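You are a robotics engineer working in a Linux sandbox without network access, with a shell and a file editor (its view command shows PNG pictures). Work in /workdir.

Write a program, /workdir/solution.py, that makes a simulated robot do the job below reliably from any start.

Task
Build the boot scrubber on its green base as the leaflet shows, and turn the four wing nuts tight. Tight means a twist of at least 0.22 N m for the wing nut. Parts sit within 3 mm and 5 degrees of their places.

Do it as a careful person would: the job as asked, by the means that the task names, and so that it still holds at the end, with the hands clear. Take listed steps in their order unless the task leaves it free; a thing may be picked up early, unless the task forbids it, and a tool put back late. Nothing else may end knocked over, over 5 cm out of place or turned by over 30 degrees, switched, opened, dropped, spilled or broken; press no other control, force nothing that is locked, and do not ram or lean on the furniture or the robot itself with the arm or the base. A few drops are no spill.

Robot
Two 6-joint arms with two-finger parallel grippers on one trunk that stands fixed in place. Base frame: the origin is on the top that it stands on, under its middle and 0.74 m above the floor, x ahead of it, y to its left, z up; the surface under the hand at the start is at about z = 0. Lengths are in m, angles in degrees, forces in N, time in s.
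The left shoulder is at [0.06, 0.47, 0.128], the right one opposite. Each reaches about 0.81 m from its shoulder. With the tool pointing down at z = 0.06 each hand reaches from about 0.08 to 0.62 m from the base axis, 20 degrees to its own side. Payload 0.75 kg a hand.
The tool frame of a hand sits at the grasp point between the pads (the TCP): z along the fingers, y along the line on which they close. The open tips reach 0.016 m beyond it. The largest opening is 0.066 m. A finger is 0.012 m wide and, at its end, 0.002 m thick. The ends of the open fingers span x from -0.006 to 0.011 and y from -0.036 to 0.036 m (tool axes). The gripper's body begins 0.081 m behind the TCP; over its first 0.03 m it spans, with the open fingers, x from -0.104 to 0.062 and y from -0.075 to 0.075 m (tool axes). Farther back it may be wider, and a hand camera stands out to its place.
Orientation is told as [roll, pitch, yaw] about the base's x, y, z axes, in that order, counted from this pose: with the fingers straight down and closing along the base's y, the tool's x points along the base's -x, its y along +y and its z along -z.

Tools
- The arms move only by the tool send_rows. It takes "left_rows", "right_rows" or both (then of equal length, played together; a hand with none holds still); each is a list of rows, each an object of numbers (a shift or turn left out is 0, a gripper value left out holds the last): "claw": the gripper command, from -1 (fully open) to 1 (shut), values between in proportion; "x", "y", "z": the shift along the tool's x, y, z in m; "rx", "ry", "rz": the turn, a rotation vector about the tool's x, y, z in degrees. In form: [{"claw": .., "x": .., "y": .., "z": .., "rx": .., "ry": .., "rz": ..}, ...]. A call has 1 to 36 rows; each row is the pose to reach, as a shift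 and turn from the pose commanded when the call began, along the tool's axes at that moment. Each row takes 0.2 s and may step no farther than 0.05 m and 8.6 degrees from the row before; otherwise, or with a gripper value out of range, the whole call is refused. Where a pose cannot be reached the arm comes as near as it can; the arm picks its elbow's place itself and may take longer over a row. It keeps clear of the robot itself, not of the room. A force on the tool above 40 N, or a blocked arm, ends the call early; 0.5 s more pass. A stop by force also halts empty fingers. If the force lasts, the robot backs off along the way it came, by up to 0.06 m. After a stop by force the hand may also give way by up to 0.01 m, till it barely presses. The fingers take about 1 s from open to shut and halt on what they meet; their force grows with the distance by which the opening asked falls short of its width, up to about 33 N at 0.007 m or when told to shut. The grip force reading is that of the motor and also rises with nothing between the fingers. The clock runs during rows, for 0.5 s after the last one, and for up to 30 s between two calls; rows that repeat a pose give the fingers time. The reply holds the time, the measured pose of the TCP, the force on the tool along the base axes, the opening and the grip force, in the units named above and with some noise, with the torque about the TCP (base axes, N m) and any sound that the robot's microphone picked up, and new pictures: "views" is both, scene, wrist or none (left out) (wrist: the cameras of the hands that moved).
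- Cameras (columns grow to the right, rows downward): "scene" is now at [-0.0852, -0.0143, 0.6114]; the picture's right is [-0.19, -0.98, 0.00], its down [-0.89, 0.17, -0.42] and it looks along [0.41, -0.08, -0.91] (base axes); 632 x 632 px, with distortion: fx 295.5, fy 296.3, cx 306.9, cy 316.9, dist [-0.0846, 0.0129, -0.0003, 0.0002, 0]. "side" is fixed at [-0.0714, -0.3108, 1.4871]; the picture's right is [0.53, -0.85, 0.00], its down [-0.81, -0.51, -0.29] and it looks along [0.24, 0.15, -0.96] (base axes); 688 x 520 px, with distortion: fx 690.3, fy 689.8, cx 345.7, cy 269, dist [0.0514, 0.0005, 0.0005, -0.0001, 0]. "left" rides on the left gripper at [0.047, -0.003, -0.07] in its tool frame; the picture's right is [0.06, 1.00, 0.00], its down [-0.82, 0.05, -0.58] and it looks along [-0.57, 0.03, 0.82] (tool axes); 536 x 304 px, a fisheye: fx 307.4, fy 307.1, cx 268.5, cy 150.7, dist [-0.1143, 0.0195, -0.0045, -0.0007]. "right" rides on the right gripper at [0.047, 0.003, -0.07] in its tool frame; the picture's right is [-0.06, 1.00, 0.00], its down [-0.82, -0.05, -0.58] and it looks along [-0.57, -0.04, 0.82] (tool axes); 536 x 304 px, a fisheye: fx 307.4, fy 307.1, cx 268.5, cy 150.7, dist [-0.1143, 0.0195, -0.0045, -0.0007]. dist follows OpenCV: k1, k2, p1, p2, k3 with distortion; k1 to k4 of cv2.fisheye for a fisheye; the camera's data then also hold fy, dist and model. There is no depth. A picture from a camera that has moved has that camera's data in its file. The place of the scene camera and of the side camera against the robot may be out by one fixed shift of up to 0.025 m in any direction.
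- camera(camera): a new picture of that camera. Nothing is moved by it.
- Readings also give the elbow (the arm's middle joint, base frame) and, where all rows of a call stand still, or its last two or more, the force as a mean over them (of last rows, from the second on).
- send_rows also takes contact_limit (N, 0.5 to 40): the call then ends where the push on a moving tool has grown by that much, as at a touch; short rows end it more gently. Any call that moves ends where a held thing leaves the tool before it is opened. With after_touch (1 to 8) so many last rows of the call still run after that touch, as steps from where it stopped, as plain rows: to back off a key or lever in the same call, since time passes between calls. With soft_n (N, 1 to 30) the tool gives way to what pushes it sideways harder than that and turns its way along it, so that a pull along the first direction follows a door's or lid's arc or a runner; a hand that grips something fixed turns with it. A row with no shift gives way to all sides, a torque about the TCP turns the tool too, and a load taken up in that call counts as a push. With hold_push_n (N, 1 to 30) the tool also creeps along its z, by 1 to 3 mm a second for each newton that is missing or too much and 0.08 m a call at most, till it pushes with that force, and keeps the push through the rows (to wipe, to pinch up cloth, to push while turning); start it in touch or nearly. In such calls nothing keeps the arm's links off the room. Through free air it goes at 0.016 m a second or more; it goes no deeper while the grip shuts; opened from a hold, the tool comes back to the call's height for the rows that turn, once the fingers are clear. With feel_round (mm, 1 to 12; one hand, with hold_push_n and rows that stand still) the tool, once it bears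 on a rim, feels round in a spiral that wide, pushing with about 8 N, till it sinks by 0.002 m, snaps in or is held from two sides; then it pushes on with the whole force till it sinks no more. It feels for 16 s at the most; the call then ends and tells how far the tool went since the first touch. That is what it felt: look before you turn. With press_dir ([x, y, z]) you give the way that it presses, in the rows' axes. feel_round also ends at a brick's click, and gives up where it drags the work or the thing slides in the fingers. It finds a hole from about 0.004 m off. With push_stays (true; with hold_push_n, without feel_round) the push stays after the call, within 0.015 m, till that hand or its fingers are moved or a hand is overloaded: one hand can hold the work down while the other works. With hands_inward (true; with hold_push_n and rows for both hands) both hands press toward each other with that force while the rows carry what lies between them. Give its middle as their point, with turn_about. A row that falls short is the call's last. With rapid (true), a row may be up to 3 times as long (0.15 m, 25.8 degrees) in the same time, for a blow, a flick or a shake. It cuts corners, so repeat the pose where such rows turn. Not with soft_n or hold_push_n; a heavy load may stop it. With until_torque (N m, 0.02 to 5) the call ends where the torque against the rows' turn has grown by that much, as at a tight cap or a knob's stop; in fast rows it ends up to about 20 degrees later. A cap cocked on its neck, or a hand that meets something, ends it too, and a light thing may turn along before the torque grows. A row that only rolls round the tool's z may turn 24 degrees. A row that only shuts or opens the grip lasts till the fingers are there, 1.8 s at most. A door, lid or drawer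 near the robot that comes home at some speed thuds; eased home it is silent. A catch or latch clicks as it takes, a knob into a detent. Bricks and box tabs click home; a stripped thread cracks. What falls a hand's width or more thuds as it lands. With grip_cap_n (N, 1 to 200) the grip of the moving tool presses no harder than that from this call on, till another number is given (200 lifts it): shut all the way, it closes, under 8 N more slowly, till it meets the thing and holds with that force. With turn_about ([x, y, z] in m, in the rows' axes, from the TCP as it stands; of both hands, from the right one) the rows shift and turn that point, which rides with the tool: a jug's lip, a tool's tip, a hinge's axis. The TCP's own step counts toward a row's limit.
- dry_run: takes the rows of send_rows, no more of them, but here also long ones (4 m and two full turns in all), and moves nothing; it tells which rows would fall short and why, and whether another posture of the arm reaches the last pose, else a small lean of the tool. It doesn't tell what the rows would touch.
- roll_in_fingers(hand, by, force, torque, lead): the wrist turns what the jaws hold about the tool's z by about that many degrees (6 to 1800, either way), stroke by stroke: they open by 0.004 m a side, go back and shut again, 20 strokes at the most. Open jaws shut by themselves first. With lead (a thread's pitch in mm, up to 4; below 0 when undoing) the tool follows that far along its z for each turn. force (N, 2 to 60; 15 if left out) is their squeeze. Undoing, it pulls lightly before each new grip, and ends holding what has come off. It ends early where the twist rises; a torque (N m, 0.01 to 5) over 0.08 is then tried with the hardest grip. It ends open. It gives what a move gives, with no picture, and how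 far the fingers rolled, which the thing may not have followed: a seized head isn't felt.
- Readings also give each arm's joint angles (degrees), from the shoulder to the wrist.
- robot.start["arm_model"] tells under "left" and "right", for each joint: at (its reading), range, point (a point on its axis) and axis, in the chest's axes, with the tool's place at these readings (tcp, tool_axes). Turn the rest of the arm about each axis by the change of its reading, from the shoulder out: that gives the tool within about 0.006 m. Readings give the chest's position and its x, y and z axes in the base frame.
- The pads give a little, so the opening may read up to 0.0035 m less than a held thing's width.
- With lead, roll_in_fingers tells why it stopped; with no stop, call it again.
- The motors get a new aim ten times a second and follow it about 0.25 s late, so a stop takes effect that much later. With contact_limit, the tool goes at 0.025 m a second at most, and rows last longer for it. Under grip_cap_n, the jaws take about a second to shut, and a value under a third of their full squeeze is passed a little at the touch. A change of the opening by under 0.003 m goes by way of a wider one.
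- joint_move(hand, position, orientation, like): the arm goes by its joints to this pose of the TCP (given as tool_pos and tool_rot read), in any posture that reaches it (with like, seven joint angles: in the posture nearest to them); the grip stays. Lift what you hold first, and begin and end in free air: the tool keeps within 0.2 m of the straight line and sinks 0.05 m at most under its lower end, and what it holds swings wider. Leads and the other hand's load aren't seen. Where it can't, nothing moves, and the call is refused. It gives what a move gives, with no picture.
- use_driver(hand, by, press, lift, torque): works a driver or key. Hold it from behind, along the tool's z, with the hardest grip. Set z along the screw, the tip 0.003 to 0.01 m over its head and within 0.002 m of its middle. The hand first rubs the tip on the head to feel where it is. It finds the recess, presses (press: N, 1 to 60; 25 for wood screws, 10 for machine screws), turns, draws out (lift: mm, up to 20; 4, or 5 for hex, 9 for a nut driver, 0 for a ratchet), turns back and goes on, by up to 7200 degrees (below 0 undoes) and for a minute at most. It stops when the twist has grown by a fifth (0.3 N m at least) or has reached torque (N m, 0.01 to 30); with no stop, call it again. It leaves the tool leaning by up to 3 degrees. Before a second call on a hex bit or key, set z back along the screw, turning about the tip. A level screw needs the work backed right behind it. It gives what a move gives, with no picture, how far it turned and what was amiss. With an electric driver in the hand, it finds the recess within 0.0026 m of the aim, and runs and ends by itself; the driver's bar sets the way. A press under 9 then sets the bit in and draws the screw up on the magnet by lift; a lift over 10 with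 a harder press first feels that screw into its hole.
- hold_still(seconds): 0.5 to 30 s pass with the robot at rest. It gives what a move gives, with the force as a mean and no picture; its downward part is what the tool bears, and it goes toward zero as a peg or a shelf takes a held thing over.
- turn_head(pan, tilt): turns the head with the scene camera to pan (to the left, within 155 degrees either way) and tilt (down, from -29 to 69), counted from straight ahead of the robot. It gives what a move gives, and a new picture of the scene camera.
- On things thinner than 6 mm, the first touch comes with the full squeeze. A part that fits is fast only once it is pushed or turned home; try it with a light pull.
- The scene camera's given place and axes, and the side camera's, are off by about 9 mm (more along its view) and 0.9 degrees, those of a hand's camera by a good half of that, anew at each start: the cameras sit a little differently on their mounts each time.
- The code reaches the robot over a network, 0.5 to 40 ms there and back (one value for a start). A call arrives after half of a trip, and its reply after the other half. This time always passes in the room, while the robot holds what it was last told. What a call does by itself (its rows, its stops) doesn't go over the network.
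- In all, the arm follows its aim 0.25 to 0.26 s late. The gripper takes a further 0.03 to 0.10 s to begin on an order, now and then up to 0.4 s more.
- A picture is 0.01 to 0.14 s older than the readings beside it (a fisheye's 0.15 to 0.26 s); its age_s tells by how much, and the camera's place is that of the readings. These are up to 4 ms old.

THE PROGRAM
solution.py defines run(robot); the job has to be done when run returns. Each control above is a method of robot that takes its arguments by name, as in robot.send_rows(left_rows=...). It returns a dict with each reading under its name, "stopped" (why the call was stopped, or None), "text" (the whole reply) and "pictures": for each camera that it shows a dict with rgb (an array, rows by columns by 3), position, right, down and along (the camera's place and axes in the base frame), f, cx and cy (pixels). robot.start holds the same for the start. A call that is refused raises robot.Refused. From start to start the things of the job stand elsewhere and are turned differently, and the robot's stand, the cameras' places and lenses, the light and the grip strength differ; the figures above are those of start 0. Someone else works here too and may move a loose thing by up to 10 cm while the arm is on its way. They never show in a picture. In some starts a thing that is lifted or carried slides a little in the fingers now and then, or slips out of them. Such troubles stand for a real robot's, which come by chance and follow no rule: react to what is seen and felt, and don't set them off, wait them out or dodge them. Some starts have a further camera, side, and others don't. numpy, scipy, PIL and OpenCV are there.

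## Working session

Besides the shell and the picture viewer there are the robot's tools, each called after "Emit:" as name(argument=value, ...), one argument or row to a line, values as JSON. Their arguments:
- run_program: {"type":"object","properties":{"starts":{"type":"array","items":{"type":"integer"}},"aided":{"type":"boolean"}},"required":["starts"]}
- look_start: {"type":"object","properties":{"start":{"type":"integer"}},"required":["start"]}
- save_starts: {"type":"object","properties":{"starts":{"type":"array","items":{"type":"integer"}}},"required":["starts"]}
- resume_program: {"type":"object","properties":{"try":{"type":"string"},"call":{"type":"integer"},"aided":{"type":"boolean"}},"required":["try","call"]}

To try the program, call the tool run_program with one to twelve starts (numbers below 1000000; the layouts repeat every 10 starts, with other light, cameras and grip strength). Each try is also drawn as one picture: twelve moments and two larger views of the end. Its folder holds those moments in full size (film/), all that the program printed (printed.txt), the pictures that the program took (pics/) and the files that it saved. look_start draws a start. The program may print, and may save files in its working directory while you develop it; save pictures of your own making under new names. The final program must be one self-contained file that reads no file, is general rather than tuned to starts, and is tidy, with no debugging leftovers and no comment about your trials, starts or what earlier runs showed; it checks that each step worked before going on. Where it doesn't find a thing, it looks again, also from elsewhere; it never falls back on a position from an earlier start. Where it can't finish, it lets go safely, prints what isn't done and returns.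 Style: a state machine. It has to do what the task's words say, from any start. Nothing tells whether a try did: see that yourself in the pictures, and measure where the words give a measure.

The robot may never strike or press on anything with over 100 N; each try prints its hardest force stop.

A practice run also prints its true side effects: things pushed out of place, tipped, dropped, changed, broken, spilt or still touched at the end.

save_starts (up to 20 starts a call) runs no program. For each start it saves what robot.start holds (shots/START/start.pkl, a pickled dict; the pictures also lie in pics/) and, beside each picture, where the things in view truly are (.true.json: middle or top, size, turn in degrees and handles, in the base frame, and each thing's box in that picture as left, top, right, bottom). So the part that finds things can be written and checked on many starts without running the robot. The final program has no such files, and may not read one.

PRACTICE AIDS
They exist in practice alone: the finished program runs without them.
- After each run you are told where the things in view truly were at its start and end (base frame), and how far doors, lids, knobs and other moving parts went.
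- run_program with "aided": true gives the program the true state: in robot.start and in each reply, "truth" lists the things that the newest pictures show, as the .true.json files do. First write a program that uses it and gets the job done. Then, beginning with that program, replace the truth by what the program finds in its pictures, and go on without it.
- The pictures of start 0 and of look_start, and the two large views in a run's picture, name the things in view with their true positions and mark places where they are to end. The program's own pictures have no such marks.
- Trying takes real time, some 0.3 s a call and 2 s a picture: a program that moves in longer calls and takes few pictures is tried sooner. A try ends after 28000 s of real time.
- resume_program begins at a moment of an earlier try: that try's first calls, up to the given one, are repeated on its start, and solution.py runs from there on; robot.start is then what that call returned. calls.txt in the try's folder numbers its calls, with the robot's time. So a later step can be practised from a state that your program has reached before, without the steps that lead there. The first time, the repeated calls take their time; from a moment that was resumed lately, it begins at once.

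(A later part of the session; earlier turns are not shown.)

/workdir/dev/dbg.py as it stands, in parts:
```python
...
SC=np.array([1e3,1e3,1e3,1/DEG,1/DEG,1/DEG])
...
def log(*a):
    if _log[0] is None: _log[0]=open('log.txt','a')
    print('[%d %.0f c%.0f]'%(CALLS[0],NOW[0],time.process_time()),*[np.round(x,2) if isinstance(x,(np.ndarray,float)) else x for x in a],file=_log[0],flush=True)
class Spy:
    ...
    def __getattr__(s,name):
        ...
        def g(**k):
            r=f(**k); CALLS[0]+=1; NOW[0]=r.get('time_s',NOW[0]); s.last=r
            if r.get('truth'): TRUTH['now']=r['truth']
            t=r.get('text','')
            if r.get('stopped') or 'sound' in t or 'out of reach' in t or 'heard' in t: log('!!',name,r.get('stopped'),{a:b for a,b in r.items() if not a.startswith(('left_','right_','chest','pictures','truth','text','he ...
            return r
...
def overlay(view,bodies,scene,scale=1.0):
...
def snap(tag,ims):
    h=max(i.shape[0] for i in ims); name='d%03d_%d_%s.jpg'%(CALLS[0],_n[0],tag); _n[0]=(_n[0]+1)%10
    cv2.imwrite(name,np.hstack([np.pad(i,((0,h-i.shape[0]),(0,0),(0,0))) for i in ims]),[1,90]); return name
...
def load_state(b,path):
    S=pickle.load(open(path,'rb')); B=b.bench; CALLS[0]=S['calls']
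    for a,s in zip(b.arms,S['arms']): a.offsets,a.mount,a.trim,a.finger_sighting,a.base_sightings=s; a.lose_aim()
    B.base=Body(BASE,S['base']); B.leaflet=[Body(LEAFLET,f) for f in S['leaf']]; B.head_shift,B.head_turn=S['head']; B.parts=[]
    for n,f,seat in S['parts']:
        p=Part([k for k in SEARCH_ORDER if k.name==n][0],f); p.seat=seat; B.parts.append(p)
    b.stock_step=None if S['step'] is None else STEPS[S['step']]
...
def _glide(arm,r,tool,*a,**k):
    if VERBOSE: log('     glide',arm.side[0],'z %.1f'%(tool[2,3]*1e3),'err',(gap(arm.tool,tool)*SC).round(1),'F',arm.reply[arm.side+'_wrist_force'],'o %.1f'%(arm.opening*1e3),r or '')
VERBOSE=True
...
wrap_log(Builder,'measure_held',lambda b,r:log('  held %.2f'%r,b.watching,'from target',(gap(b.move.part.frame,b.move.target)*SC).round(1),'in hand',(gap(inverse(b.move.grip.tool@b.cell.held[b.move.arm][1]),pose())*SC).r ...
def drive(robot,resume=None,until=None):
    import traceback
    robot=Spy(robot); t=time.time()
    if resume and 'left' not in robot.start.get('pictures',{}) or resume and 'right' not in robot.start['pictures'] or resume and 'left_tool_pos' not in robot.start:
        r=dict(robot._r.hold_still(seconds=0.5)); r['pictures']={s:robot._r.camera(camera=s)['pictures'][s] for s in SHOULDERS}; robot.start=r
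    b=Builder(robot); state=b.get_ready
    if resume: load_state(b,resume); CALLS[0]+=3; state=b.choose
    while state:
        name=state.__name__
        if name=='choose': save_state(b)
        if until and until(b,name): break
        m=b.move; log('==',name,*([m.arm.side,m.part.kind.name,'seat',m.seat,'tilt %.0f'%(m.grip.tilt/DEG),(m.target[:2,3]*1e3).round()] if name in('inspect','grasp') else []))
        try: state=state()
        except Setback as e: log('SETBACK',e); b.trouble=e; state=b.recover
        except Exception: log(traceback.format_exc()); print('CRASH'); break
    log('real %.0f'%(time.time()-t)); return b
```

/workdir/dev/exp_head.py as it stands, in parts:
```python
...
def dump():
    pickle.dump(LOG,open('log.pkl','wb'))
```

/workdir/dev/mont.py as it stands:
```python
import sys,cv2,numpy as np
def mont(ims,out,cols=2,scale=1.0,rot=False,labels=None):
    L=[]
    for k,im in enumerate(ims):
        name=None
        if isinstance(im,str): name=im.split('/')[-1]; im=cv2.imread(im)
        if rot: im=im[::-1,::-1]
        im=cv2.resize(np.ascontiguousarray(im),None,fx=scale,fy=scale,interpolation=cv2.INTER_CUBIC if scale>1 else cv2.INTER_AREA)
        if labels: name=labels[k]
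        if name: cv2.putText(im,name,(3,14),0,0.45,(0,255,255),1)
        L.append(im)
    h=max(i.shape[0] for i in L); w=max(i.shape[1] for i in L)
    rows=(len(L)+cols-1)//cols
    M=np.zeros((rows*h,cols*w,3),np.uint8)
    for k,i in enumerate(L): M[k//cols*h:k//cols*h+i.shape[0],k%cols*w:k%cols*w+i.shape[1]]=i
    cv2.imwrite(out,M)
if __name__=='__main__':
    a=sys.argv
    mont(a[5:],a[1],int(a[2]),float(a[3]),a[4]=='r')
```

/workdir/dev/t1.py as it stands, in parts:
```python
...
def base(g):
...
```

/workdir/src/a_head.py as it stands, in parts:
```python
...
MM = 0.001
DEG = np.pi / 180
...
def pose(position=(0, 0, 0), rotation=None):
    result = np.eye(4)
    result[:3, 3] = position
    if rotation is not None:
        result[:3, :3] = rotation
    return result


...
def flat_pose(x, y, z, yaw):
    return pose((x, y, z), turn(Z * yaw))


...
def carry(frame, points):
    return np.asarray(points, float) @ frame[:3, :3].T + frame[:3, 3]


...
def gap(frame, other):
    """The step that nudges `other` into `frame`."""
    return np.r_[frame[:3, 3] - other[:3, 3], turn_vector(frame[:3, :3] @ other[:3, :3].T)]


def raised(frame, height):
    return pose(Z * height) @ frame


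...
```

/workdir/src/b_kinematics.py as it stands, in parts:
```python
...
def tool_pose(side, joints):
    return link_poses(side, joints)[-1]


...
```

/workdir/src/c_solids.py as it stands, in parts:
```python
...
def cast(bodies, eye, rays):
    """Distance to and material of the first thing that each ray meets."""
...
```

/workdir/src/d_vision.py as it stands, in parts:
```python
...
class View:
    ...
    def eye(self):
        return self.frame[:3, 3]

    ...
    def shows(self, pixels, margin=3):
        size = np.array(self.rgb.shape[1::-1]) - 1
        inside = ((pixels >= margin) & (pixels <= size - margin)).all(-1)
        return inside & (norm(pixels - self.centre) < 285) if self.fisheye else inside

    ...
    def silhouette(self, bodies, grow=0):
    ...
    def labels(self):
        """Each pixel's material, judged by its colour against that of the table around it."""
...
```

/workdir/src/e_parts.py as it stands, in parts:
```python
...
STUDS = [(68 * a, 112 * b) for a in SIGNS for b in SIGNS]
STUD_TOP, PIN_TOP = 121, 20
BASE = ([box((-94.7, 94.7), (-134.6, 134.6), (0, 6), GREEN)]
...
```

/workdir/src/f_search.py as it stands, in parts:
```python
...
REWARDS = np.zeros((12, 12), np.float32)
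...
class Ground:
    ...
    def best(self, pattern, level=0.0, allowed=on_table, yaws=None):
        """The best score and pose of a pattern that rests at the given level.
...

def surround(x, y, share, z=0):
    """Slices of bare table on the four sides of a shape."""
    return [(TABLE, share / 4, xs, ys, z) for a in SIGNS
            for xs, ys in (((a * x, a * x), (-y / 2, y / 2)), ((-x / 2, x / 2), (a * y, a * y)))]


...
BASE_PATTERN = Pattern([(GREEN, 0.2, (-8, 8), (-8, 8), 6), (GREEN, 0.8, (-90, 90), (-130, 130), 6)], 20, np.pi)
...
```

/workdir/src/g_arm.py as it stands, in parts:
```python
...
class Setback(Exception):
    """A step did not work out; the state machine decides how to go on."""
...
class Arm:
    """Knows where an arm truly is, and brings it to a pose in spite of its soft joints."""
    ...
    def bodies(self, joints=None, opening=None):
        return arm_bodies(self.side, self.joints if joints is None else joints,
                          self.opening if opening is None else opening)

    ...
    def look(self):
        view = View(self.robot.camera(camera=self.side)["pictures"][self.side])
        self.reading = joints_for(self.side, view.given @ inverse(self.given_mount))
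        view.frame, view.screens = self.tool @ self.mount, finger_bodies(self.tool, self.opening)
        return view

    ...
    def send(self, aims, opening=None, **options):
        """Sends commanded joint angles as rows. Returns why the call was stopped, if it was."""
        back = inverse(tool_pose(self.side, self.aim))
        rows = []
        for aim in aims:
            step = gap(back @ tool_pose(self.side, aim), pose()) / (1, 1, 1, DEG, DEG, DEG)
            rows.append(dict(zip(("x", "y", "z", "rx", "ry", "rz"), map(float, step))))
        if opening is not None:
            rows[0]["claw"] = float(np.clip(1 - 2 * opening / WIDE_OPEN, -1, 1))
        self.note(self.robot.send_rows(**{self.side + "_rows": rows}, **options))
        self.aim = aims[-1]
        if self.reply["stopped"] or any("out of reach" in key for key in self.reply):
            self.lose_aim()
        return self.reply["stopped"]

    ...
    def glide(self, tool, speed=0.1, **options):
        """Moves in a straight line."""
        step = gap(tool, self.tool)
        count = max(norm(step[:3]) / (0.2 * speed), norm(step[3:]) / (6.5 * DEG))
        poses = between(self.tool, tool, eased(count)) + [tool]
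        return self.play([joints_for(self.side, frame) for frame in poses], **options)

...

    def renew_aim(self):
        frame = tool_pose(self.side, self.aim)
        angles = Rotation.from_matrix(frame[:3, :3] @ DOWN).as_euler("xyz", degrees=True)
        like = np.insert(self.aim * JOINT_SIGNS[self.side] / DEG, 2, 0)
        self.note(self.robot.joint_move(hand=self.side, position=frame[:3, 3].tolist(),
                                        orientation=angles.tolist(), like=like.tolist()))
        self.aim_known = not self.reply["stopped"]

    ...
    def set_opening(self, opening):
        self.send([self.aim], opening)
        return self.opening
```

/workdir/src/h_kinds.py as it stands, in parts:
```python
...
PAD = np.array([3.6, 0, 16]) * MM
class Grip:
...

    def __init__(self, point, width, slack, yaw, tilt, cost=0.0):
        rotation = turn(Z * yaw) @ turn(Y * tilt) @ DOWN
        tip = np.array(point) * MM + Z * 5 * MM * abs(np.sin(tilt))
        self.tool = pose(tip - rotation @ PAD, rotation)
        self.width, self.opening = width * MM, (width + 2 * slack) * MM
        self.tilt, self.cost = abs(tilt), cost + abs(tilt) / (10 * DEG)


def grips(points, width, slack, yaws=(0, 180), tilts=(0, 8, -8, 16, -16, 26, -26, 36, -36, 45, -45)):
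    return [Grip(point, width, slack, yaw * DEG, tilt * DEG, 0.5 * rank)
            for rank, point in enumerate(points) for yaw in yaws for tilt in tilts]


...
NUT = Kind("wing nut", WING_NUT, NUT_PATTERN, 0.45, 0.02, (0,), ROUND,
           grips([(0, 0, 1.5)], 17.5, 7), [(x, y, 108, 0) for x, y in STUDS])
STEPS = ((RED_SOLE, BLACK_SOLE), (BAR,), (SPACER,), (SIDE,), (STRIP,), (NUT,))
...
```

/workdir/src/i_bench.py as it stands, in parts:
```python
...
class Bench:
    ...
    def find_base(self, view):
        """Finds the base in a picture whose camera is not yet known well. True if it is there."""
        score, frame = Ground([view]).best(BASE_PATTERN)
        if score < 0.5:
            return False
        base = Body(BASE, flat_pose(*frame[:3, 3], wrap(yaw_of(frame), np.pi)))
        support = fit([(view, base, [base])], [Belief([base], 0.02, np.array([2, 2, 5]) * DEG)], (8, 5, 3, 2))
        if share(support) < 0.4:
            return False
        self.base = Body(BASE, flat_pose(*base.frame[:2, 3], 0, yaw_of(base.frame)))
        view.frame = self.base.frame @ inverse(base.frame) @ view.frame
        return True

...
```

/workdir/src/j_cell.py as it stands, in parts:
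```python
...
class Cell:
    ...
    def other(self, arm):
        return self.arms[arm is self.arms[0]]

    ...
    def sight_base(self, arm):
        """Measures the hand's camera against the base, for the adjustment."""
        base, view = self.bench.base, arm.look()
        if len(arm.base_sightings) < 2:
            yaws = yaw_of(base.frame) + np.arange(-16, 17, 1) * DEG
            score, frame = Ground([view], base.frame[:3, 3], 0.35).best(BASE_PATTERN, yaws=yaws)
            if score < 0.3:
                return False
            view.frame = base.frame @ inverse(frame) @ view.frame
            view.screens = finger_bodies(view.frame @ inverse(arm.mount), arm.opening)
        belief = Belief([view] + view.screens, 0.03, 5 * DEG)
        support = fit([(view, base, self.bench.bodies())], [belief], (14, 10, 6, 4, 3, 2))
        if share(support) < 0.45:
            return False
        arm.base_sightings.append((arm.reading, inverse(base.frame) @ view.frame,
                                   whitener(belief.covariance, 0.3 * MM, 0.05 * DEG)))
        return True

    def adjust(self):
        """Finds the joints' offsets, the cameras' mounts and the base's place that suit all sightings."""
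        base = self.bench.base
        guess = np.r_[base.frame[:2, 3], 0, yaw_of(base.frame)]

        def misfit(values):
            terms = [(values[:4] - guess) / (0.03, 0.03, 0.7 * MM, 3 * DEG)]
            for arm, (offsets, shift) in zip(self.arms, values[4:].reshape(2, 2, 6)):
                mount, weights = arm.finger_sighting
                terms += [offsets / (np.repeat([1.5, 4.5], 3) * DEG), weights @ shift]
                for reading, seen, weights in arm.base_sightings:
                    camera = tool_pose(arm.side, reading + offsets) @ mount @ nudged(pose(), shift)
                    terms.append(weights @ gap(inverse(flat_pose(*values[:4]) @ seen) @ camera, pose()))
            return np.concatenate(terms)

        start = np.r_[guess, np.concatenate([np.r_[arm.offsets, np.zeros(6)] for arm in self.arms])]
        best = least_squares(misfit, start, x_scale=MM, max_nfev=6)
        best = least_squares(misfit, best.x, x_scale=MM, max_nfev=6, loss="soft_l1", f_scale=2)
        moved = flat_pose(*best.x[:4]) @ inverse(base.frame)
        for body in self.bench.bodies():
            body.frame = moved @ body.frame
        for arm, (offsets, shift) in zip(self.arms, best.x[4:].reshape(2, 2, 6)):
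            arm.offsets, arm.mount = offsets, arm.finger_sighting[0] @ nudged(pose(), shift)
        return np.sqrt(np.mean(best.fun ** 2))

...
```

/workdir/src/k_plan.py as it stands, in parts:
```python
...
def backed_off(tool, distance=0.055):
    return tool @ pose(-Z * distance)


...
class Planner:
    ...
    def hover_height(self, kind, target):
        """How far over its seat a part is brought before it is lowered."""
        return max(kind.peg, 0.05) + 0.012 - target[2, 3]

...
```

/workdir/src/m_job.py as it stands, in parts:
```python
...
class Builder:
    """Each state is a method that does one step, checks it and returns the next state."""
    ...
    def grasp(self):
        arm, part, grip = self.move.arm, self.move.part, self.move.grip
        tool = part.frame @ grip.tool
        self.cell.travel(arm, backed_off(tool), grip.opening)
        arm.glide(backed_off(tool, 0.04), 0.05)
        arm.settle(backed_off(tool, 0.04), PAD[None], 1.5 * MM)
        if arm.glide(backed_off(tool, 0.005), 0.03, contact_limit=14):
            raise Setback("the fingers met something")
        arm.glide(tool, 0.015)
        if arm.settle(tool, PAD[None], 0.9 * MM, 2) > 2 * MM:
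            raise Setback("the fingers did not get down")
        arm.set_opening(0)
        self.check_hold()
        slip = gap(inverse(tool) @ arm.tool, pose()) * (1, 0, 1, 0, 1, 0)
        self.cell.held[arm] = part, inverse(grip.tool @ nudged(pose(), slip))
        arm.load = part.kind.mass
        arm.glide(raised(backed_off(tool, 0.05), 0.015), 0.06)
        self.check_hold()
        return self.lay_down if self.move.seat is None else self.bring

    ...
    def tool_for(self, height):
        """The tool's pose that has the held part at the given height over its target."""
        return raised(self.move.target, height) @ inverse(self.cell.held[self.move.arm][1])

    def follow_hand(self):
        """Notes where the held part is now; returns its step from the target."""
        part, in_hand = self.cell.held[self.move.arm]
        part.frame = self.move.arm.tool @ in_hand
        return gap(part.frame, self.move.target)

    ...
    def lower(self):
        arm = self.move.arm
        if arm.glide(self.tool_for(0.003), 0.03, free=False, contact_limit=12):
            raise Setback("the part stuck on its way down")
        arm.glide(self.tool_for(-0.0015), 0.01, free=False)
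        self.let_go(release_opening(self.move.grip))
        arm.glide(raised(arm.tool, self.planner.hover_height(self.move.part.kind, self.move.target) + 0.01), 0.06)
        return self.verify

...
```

Emit:
run_program(
  starts=[4,0],
)

```text
start 4: the program ran to its end; ended at 195 s after 82 calls; force stops 0; side effects: none; picture: runs/013_start4/film.png
truly, at the start (base frame, m): black sole brush middle [0.104, 0.138, 0.023], turned 119.0 degrees; red sole brush middle [0.225, 0.322, 0.023], turned -89.0 degrees; red sole brush middle [0.272, 0.457, 0.023], turned 84.0 degrees; black sole brush middle [0.279, 0.392, 0.023], turned -92.0 degrees; scraper bar middle [0.434, 0.372, 0.016], turned -85.0 degrees; yellow side brush middle [0.265, -0.132, 0.02], turned -90.0 degrees; cover strip middle [0.335, -0.323, 0.018], turned -91.0 degrees; scraper bar middle [0.619, 0.281, 0.016], turned 135.0 degrees; yellow side brush middle [0.271, -0.233, 0.02], turned -103.0 degrees; cover strip middle [0.334, -0.381, 0.018], turned -91.0 degrees; spacer tube middle [0.471, 0.144, 0.018], turned 128.0 degrees; spacer tube middle [0.578, 0.055, 0.018], turned 95.0 degrees; spacer tube middle [0.494, -0.173, 0.018], turned 62.0 degrees; spacer tube middle [0.48, -0.354, 0.018], turned -64.0 degrees; wing nut middle [0.576, 0.134, 0.01], turned 7.0 degrees; wing nut middle [0.465, -0.007, 0.01], turned 90.0 degrees
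truly, at the end (base frame, m): black sole brush middle [0.104, 0.138, 0.023], turned 119.0 degrees; red sole brush middle [0.225, 0.322, 0.023], turned -89.0 degrees; red sole brush middle [0.316, 0.073, 0.032], turned 90.0 degrees; black sole brush middle [0.306, 0.442, 0.023], turned -103.0 degrees; scraper bar middle [0.434, 0.372, 0.016], turned -85.0 degrees; yellow side brush middle [0.265, -0.132, 0.02], turned -90.0 degrees; cover strip middle [0.335, -0.323, 0.018], turned -91.0 degrees; scraper bar middle [0.619, 0.281, 0.016], turned 135.0 degrees; yellow side brush middle [0.271, -0.233, 0.02], turned -103.0 degrees; cover strip middle [0.334, -0.381, 0.018], turned -91.0 degrees; spacer tube middle [0.471, 0.144, 0.018], turned 128.0 degrees; spacer tube middle [0.578, 0.055, 0.018], turned 95.0 degrees; spacer tube middle [0.494, -0.173, 0.018], turned 62.0 degrees; spacer tube middle [0.48, -0.354, 0.018], turned -64.0 degrees; wing nut middle [0.576, 0.134, 0.01], turned 7.0 degrees; wing nut middle [0.465, -0.007, 0.01], turned 90.0 degrees
the black sole brush is not held as it should be

start 0: the program ran to its end; ended at 650 s after 274 calls; force stops 0; side effects: bs bar0 is still touched; picture: runs/013_start0/film.png
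truly, at the start (base frame, m): black sole brush middle [0.486, -0.126, 0.023], turned 177.0 degrees; red sole brush middle [0.396, 0.086, 0.023], turned -38.0 degrees; red sole brush middle [0.234, 0.274, 0.023], turned -96.0 degrees; black sole brush middle [0.109, 0.128, 0.023], turned -109.0 degrees; scraper bar middle [0.256, 0.362, 0.016], turned 6.0 degrees; yellow side brush middle [0.295, -0.352, 0.02], turned -97.0 degrees; cover strip middle [0.222, -0.554, 0.018], turned -91.0 degrees; scraper bar middle [0.512, 0.106, 0.016], turned -90.0 degrees; yellow side brush middle [0.292, -0.454, 0.02], turned -85.0 degrees; cover strip middle [0.221, -0.612, 0.018], turned -91.0 degrees; spacer tube middle [0.577, -0.102, 0.018], turned -14.0 degrees; spacer tube middle [0.473, -0.248, 0.018], turned -33.0 degrees; spacer tube middle [0.394, -0.607, 0.018], turned 157.0 degrees; spacer tube middle [0.416, -0.373, 0.018], turned -97.0 degrees; wing nut middle [0.274, -0.673, 0.01], turned 61.0 degrees; wing nut middle [0.44, -0.166, 0.01], turned 98.0 degrees
truly, at the end (base frame, m): black sole brush middle [0.315, -0.219, 0.032], turned 90.0 degrees; red sole brush middle [0.315, -0.127, 0.032], turned -90.0 degrees; red sole brush middle [0.316, -0.172, 0.032], turned 90.0 degrees; black sole brush middle [0.316, -0.08, 0.032], turned 90.0 degrees; scraper bar middle [0.247, -0.151, 0.119], turned -90.0 degrees; yellow side brush middle [0.295, -0.352, 0.02], turned -97.0 degrees; cover strip middle [0.222, -0.554, 0.018], turned -91.0 degrees; scraper bar middle [0.512, 0.106, 0.016], turned -90.0 degrees; yellow side brush middle [0.292, -0.454, 0.02], turned -85.0 degrees; cover strip middle [0.221, -0.612, 0.018], turned -91.0 degrees; spacer tube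 middle [0.577, -0.102, 0.018], turned -14.0 degrees; spacer tube middle [0.473, -0.248, 0.018], turned -33.0 degrees; spacer tube middle [0.394, -0.607, 0.018], turned 157.0 degrees; spacer tube middle [0.416, -0.373, 0.018], turned -97.0 degrees; wing nut middle [0.274, -0.673, 0.01], turned 61.0 degrees; wing nut middle [0.44, -0.166, 0.01], turned 98.0 degrees
the part stuck on its way down
```

```bash
cd /workdir; sed -n '/== choose/,$p' runs/013_start4/log.txt | cut -c1-200; echo; tail -32 runs/013_start0/log.txt | cut -c1-200
```

```text
[49 126 c4] == choose
[49 126 c4] == inspect left red sole brush seat 1 tilt 0 [322.  67.]
[51 131 c4]    fit d051_1_pinpoint.jpg 101/113 | 0.2 -0.5 -0.2 -0.0 0.0 0.8
[51 131 c4] == grasp left red sole brush seat 1 tilt 0 [322.  67.]
[53 136 c4]      glide l z 62.8 err [ 0.5  0.1  1.3  0.  -0.2 -0.1] F [1.0, 0.4, 1.1] o 41.7 
[54 139 c4]      glide l z 27.8 err [ 0.3  0.2  0.6 -0.  -0.3 -0.1] F [0.7, 0.4, 1.6] o 41.7 
[55 141 c4]      glide l z 22.8 err [ 0.1 -0.1 -0.1  0.   0.  -0.1] F [0.9, 1.0, 2.0] o 41.7 
[57 145 c4]      glide l z 87.8 err [-1.7  0.  -0.6 -0.1 -0.1  0.1] F [-0.7, -0.7, -3.2] o 26.9 
[57 145 c4] == bring
[59 154 c4]      glide l z 84.0 err [ 0.6  0.6 -1.4  0.2  0.2 -0.3] F [-0.3, -1.8, 0.4] o 26.9 
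[61 164 c5] == align
[63 164 c5]    fit d063_2_measure_held.jpg 77/92 | -0.5 0.0 -0.1 -0.0 -0.1 -0.2
[63 164 c5]    fit d063_3_measure_held.jpg 0/0 90/93 87/89 76/91 | -0.5 -0.2 -0.3 0.2 -0.0 -0.1 | 0.0 0.0 0.5 0.1 0.2 0.0 | -0.0 0.0 -0.1 -0.0 0.0 -0.0
[63 164 c5]   held 0.94 True from target [ 1.   1.6 51.4  0.1  0.5 -0.2] in hand [ 1.  -0.2 -0.8 -0.3 -0.1 -0.1]
[63 164 c5] == insert
[64 168 c5]      glide l z 48.5 err [ 0.7  0.4 -0.1  0.2  0.  -0.2] F [0.0, -0.3, 0.3] o 26.9 
[65 169 c5]      glide l z 46.5 err [ 0.8 -0.5  0.4  0.  -0.   0.2] F [1.2, -0.5, 0.8] o 26.9 
[66 170 c5]      glide l z 44.5 err [ 0.   0.  -0.8 -0.2 -0.1  0.2] F [0.5, -2.1, 1.0] o 26.9 
[67 173 c5]      glide l z 35.5 err [-0.5  0.5  0.1  0.1 -0.  -0.1] F [0.0, 0.0, 0.9] o 26.9 
[69 173 c5]    fit d069_4_measure_held.jpg 87/108 | -0.5 0.1 0.2 -0.0 -0.1 -0.2
[69 173 c5]    fit d069_5_measure_held.jpg 0/0 61/65 32/34 86/110 | -0.9 -0.7 -0.1 0.1 -0.2 -0.0 | 0.8 0.0 0.0 -0.0 0.7 0.0 | -0.0 -0.0 -0.1 0.0 0.0 -0.0
[69 173 c5]   held 0.86 True from target [-0.4 -0.3  7.2  0.1  0.6 -0.1] in hand [ 1.  -0.9 -0.9 -0.4  0.4 -0.1]
[69 173 c5] == lower
[70 175 c5]      glide l z 31.4 err [ 0.3  0.4  0.1 -0.1  0.   0. ] F [1.3, -0.3, 1.7] o 26.9 
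[71 176 c5]      glide l z 26.9 err [ 0.2 -0.1  2.5 -0.1  0.   0. ] F [-0.3, 0.8, 5.7] o 26.9 
[73 180 c5]      glide l z 91.7 err [ 0.6 -1.4  0.5 -0.2 -0.1  0. ] F [-1.4, 0.4, -2.5] o 32.0 
[73 180 c5] == verify
[75 180 c5]    fit d075_6_verify.jpg 36/39 97/102 27/28 139/159 | -0.5 0.4 0.7 -0.3 -0.2 -0.1 | -0.3 0.6 0.2 -0.1 -0.0 -0.1 | -0.4 0.0 0.3 -0.0 -0.1 -0.2
[75 180 c5] == choose
[75 180 c5] == inspect left black sole brush seat 1 tilt 0 [323. 113.]
[77 185 c5]    fit d077_7_pinpoint.jpg 108/112 | 1.6 -0.8 -0.9 -0.0 -0.0 0.8
[77 185 c5] == grasp left black sole brush seat 1 tilt 0 [323. 113.]
[79 189 c5]      glide l z 62.1 err [-0.1 -0.4  1.3  0.2 -0.2 -0.2] F [0.7, -0.9, 1.2] o 42.1 
[80 192 c5]      glide l z 27.1 err [ 0.7  0.2  0.1  0.2 -0.   0. ] F [0.2, -0.5, 1.9] o 41.7 
[81 193 c5]      glide l z 22.1 err [ 0.2 -0.2 -0.3  0.  -0.2  0.2] F [1.1, -1.7, 1.6] o 42.1 
[82 195 c5] SETBACK the black sole brush is not held as it should be
[82 195 c5] == recover
[82 195 c5] real 160

[250 599 c11]    fit d250_3_pinpoint.jpg 214/340 | -1.3 3.4 -2.1 0.1 0.0 0.4
[250 599 c11]    fit d250_4_pinpoint.jpg 138/342 | 1.2 -4.8 -1.8 -0.0 -0.0 0.6
[250 599 c11] == grasp right scraper bar seat 0 tilt 0 [ 248. -149.]
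[252 606 c11]      glide r z 68.0 err [-0.6  0.1 -0.  -0.2  0.1  0. ] F [1.6, 0.6, 2.2] o 21.4 
[253 609 c11]      glide r z 33.0 err [-0.3 -0.1  0.7  0.4  0.1 -0. ] F [-0.5, 0.8, 1.7] o 21.4 
[254 611 c11]      glide r z 28.0 err [-0.4 -0.3  0.  -0.   0.1 -0. ] F [0.8, -1.1, 0.9] o 21.4 
[256 614 c11]      glide r z 93.0 err [-0.5  1.   2.2  0.5 -0.1  0.1] F [-1.5, -1.3, -4.2] o 3.2 
[256 614 c11] == bring
[258 620 c11]      glide r z 162.8 err [-0.5 -0.2  0.3  0.1  0.1 -0. ] F [0.9, 0.0, 0.8] o 3.2 
[260 634 c11] == align
[262 634 c11]    fit d262_5_measure_held.jpg 139/168 | 0.5 -0.1 -0.3 0.0 0.1 0.1
[262 634 c11]    fit d262_6_measure_held.jpg 0/0 0/0 87/170 138/166 | -0.0 0.2 0.2 0.0 -0.0 0.0 | -0.4 0.0 1.5 0.1 -0.4 0.0 | 0.0 0.0 0.0 0.0 0.0 -0.0
[262 634 c11]   held 0.50 True from target [ -2.7   0.3 107.    0.2   0.1   0. ] in hand [ 0.1 -0.1  1.5  0.2  0.3  0. ]
[262 634 c11] == insert
[263 635 c11]      glide r z 158.6 err [-0.6  0.3 -3.4 -0.5  0.3 -0. ] F [-1.0, -2.0, -1.1] o 3.2 
[264 637 c11]      glide r z 156.6 err [-0.6  0.3 -1.1 -0.5  0.2  0.1] F [1.7, 3.7, -1.4] o 3.2 
[265 638 c11]      glide r z 154.6 err [ 0.4  2.4  1.4  0.3 -0.2  0.1] F [2.1, 5.1, -0.7] o 3.2 
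[266 639 c11]      glide r z 154.6 err [-0.2 -0.8 -0.2  0.3 -0.2  0.1] F [2.4, 3.8, -0.6] o 3.2 
[267 640 c11]      glide r z 154.6 err [-0.3 -0.  -1.7  0.   0.2  0.1] F [-3.2, -4.5, -3.3] o 3.2 
[268 642 c11]      glide r z 154.6 err [ 0.7  0.3 -0.2 -0.1 -0.1 -0.4] F [0.1, -0.2, -2.0] o 3.2 
[269 643 c11]      glide r z 154.6 err [ 0.4  0.8  1.5  0.3 -0.2 -0.3] F [3.4, 4.6, -0.5] o 3.2 
[270 644 c11]      glide r z 154.6 err [-0.4 -0.3  0.4  0.1  0.  -0.2] F [-0.5, 1.6, 0.0] o 3.2 
[271 647 c11]      glide r z 145.6 err [ 0.2  0.5  0.1  0.  -0.1 -0.1] F [0.9, 0.8, 0.9] o 3.2 
[273 647 c11]    fit d273_7_measure_held.jpg 128/156 | 0.5 -0.1 -0.2 0.0 0.1 0.0
[273 647 c11]    fit d273_8_measure_held.jpg 0/0 0/0 84/164 130/156 | -0.0 0.1 0.1 0.0 -0.0 -0.0 | -0.3 0.0 0.8 0.2 -0.3 -0.0 | 0.0 -0.0 0.0 0.0 0.0 -0.0
[273 647 c11]   held 0.50 True from target [-0.6  1.  91.4  0.2 -0.2 -0.1] in hand [-0.3 -0.1  2.4  0.4  0.6  0. ]
[273 647 c11] == lower
[274 650 c11] !! send_rows stopped in row 9 (right hand): the force on the tool changed by as much as was asked; the commanded pose now lies on the row's line, as far along as the tool got {"right joi
[274 650 c11]      glide r z 57.6 err [ 0.  -1.  74.1 -0.2 -0.3 -0. ] F [-0.7, -2.6, -2.9] o 3.2 stopped in row 9 (right hand): the force on the tool changed by as much as was asked; the commanded pos
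[274 650 c11] SETBACK the part stuck on its way down
[274 650 c11] == recover
[274 650 c11] real 664
```

```bash
cd /workdir; python3 - <<'E'
def sub(f,*pairs):
    s=open(f).read()
    for a,b in zip(pairs[::2],pairs[1::2]):
        assert a in s,(f,a); s=s.replace(a,b)
    open(f,'w').write(s)
open('dev/ed.py','w').write('''def sub(f,*pairs):
    f='/workdir/'+f; s=open(f).read()
    for a,b in zip(pairs[::2],pairs[1::2]):
        assert a in s,(f,a); s=s.replace(a,b)
    open(f,'w').write(s)
def between(f,a,b,new):
    f='/workdir/'+f; s=open(f).read(); i=s.index(a); j=s.index(b,i+1) if b else len(s); open(f,'w').write(s[:i]+new+s[j:])
''')
sub('src/e_parts.py',"STUD_TOP, PIN_TOP = 121, 20","STUD_TOP, PIN_TOP, FEET = 121, 20, 3 * MM")
sub('src/i_bench.py',"best(BASE_PATTERN)","best(BASE_PATTERN, FEET)","flat_pose(*base.frame[:2, 3], 0, yaw_of","flat_pose(*base.frame[:2, 3], FEET, yaw_of")
sub('src/j_cell.py',"best(BASE_PATTERN, yaws=yaws)","best(BASE_PATTERN, FEET, yaws=yaws)","np.r_[base.frame[:2, 3], 0, yaw_of","np.r_[base.frame[:2, 3], FEET, yaw_of")
sub('src/k_plan.py',"return max(kind.peg, 0.05) + 0.012 - target[2, 3]","return max(kind.peg, 0.05) + 0.014 + FEET - target[2, 3]")
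sub('src/f_search.py','''def surround(''','''def agreement(view, body, scene):
    """How well the picture's colours suit the body where it should show: from -1 to 1."""
    pixels = np.argwhere(view.silhouette([body]) & ~view.silhouette(view.screens, 3))[:, ::-1]
    pixels = pixels[::len(pixels) // 700 + 1]
    pixels = pixels[view.shows(pixels)]
    if len(pixels) < 10:
        return 0.0
    rays = view.rays(pixels)
    depth, material = cast([body], view.eye, rays)
    visible = np.isfinite(depth) & (depth <= cast(scene, view.eye, rays)[0])
    return REWARDS[material, view.labels[pixels[:, 1], pixels[:, 0]]][visible].sum() / (visible.sum() + 1)


def surround(''')
sub('src/g_arm.py',"step = gap(back @ tool_pose(self.side, aim), pose()) / (1, 1, 1, DEG, DEG, DEG)","step = (gap(back @ tool_pose(self.side, aim), pose()) / (1, 1, 1, DEG, DEG, DEG)).round(6)",
'''    def renew_aim(''','''    def roll(self, angle, step, **options):
        """Turns the last joint alone."""
        fractions = np.linspace(0, 1, int(np.ceil(abs(angle) / step)) + 1)[1:]
        return self.send([self.aim + np.eye(6)[5] * angle * fraction for fraction in fractions], **options)

    def renew_aim(''')
sub('src/h_kinds.py',"grips([(0, 0, 1.5)], 17.5, 7)","grips([(0, 0, 1.5)], 17.5, 7, pad=1 * MM)",
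"def __init__(self, point, width, slack, yaw, tilt, cost=0.0):","def __init__(self, point, width, slack, yaw, tilt, cost, pad):",
"rotation @ PAD","rotation @ (pad, 0, PAD[2])","36, -36, 45, -45)):","36, -36, 45, -45), pad=PAD[0]):","0.5 * rank)","0.5 * rank, pad)")
sub('src/m_job.py','''        arm.glide(backed_off(tool, 0.04), 0.05)
''','''        if agreement(arm.look(), part, self.bench.bodies()) < -0.3:
            raise Setback("the %s has been moved" % part.kind.name)
        arm.glide(backed_off(tool, 0.04), 0.05)
''',"contact_limit=14","contact_limit=18","contact_limit=12","contact_limit=20")
sub('dev/dbg.py',"def drive(","""_ag=agreement
def agreement(view,body,scene):
    a=_ag(view,body,scene); log('   agree %.2f'%a,sys._getframe(1).f_code.co_name); return a
MOVES=[]
_send=Arm.send
def send(arm,aims,opening=None,**o):
    before=(NOW[0],arm.aim,arm.reading,arm.aim_known); r=_send(arm,aims,opening,**o)
    MOVES.append((arm.side,before,np.array(aims,np.float32),NOW[0],arm.reading,arm.load,bool(r),sys._getframe(1).f_locals.get('free',False),sys._getframe(1).f_locals.get('last'),arm.trim.copy(),o)); return r
Arm.send=send
def drive(""","    log('real %.0f'%(time.time()-t)); return b","    log('real %.0f'%(time.time()-t)); pickle.dump(MOVES,open('moves.pkl','wb')); return b",
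"load_state(b,resume);","load_state(b,resume); b.cell.adjust();",
"r.get('stopped'),{a:b for a,b in r.items() if not a.startswith(('left_','right_','chest','pictures','truth','text','head','time_s','stopped'))})","(r.get('stopped') or '')[:90],{a:b for a,b in r.items() if not a.startswith(('left','right','chest','pictures','truth','text','head','time_s','stopped'))},[a for a in r if 'reach' in a])",
"r or '')","'STOP' if r else '')",
"if r.get('stopped') or 'sound' in t or 'out of reach' in t or 'heard' in t:","if r.get('stopped') or 'out of reach' in t or any(not a.startswith(('left','right','chest','pictures','truth','text','head','time_s','stopped')) for a in r):")
E
cat > dev/e8.py <<'E'
from dbg import *
def screw(self):
    arm,part,target=self.move.arm,self.move.part,self.move.target; other=self.cell.other(arm)
    top=part.kind.peg+self.bench.base.frame[2,3]-target[2,3]
    def note(tag):
        r=arm.reply; log(tag,'nut',(self.follow_hand()*SC)[:3].round(1),'twist %.1f'%(arm.reading[5]/DEG),'lag %.1f'%((arm.aim[5]-arm.reading[5])/DEG),'T',r[arm.side+'_wrist_torque'],'F',r[arm.side+'_wrist_force'],'o %.1f'%(arm.opening*1e3))
    def pic(tag): snap(tag,[overlay(arm.look(),[],[],1.5),overlay(other.look(),[],[],1.5)])
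    arm.glide(self.tool_for(top-0.004),0.008,free=False); note('down'); pic('nut')
    if arm.reading[5]>-30*DEG: arm.roll(-90*DEG-arm.reading[5],12*DEG); note('back')
    for k in range(30):
        s=arm.roll(np.pi,15*DEG,until_torque=0.3); note('stroke %d'%k)
        if s: pic('tight'); break
        z=self.follow_hand()[2]
        if k in(0,1,3,10): pic('nut')
        arm.set_opening(0.05); arm.roll(-np.pi,23*DEG)
        T=arm.tool; T[:3,3]+=raised(target,z)[:3,3]-carry(T,self.cell.held[arm][1][:3,3]); arm.glide(T,0.01); note('  open')
        arm.set_opening(0); T=arm.tool
        if k<2: arm.glide(raised(T,-0.002),0.01,free=False)
        note('  shut')
    arm.set_opening(0.05); arm.glide(raised(arm.tool,0.05)); pic('end')
    part.seat,part.frame=self.move.seat,target; del self.cell.held[arm]
    return None
Builder.screw=screw
def run(robot): drive(robot,RESUME)
RESUME=None
E
ls runs/013_start0/state*; cd dev; python3 mk.py dbg.py e8.py; sed -n 240,252p ../runs/013_start0/calls.txt | cut -c1-100
```

```text
runs/013_start0/state_114.pkl
runs/013_start0/state_129.pkl
runs/013_start0/state_160.pkl
runs/013_start0/state_177.pkl
runs/013_start0/state_223.pkl
runs/013_start0/state_245.pkl
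runs/013_start0/state_47.pkl
runs/013_start0/state_79.pkl
240 557.6 s send_rows
241 565.4 s send_rows
242 568.1 s send_rows
243 569.9 s send_rows
244 570.8 s send_rows
245 572.9 s send_rows
246 580.7 s send_rows
247 585.8 s send_rows
248 593.7 s send_rows
249 599.4 s send_rows
250 599.4 s camera
251 604.7 s send_rows
252 606.2 s send_rows
```

```bash
cd /workdir/runs/013_start0; python3 ../../dev/mont.py ../../v/m.png 1 1.0 n d262_6* d273_8* $(ls *verify* | tail -1) $(ls *measure_held* | sed -n 14p)
```

```text
(no output)
```

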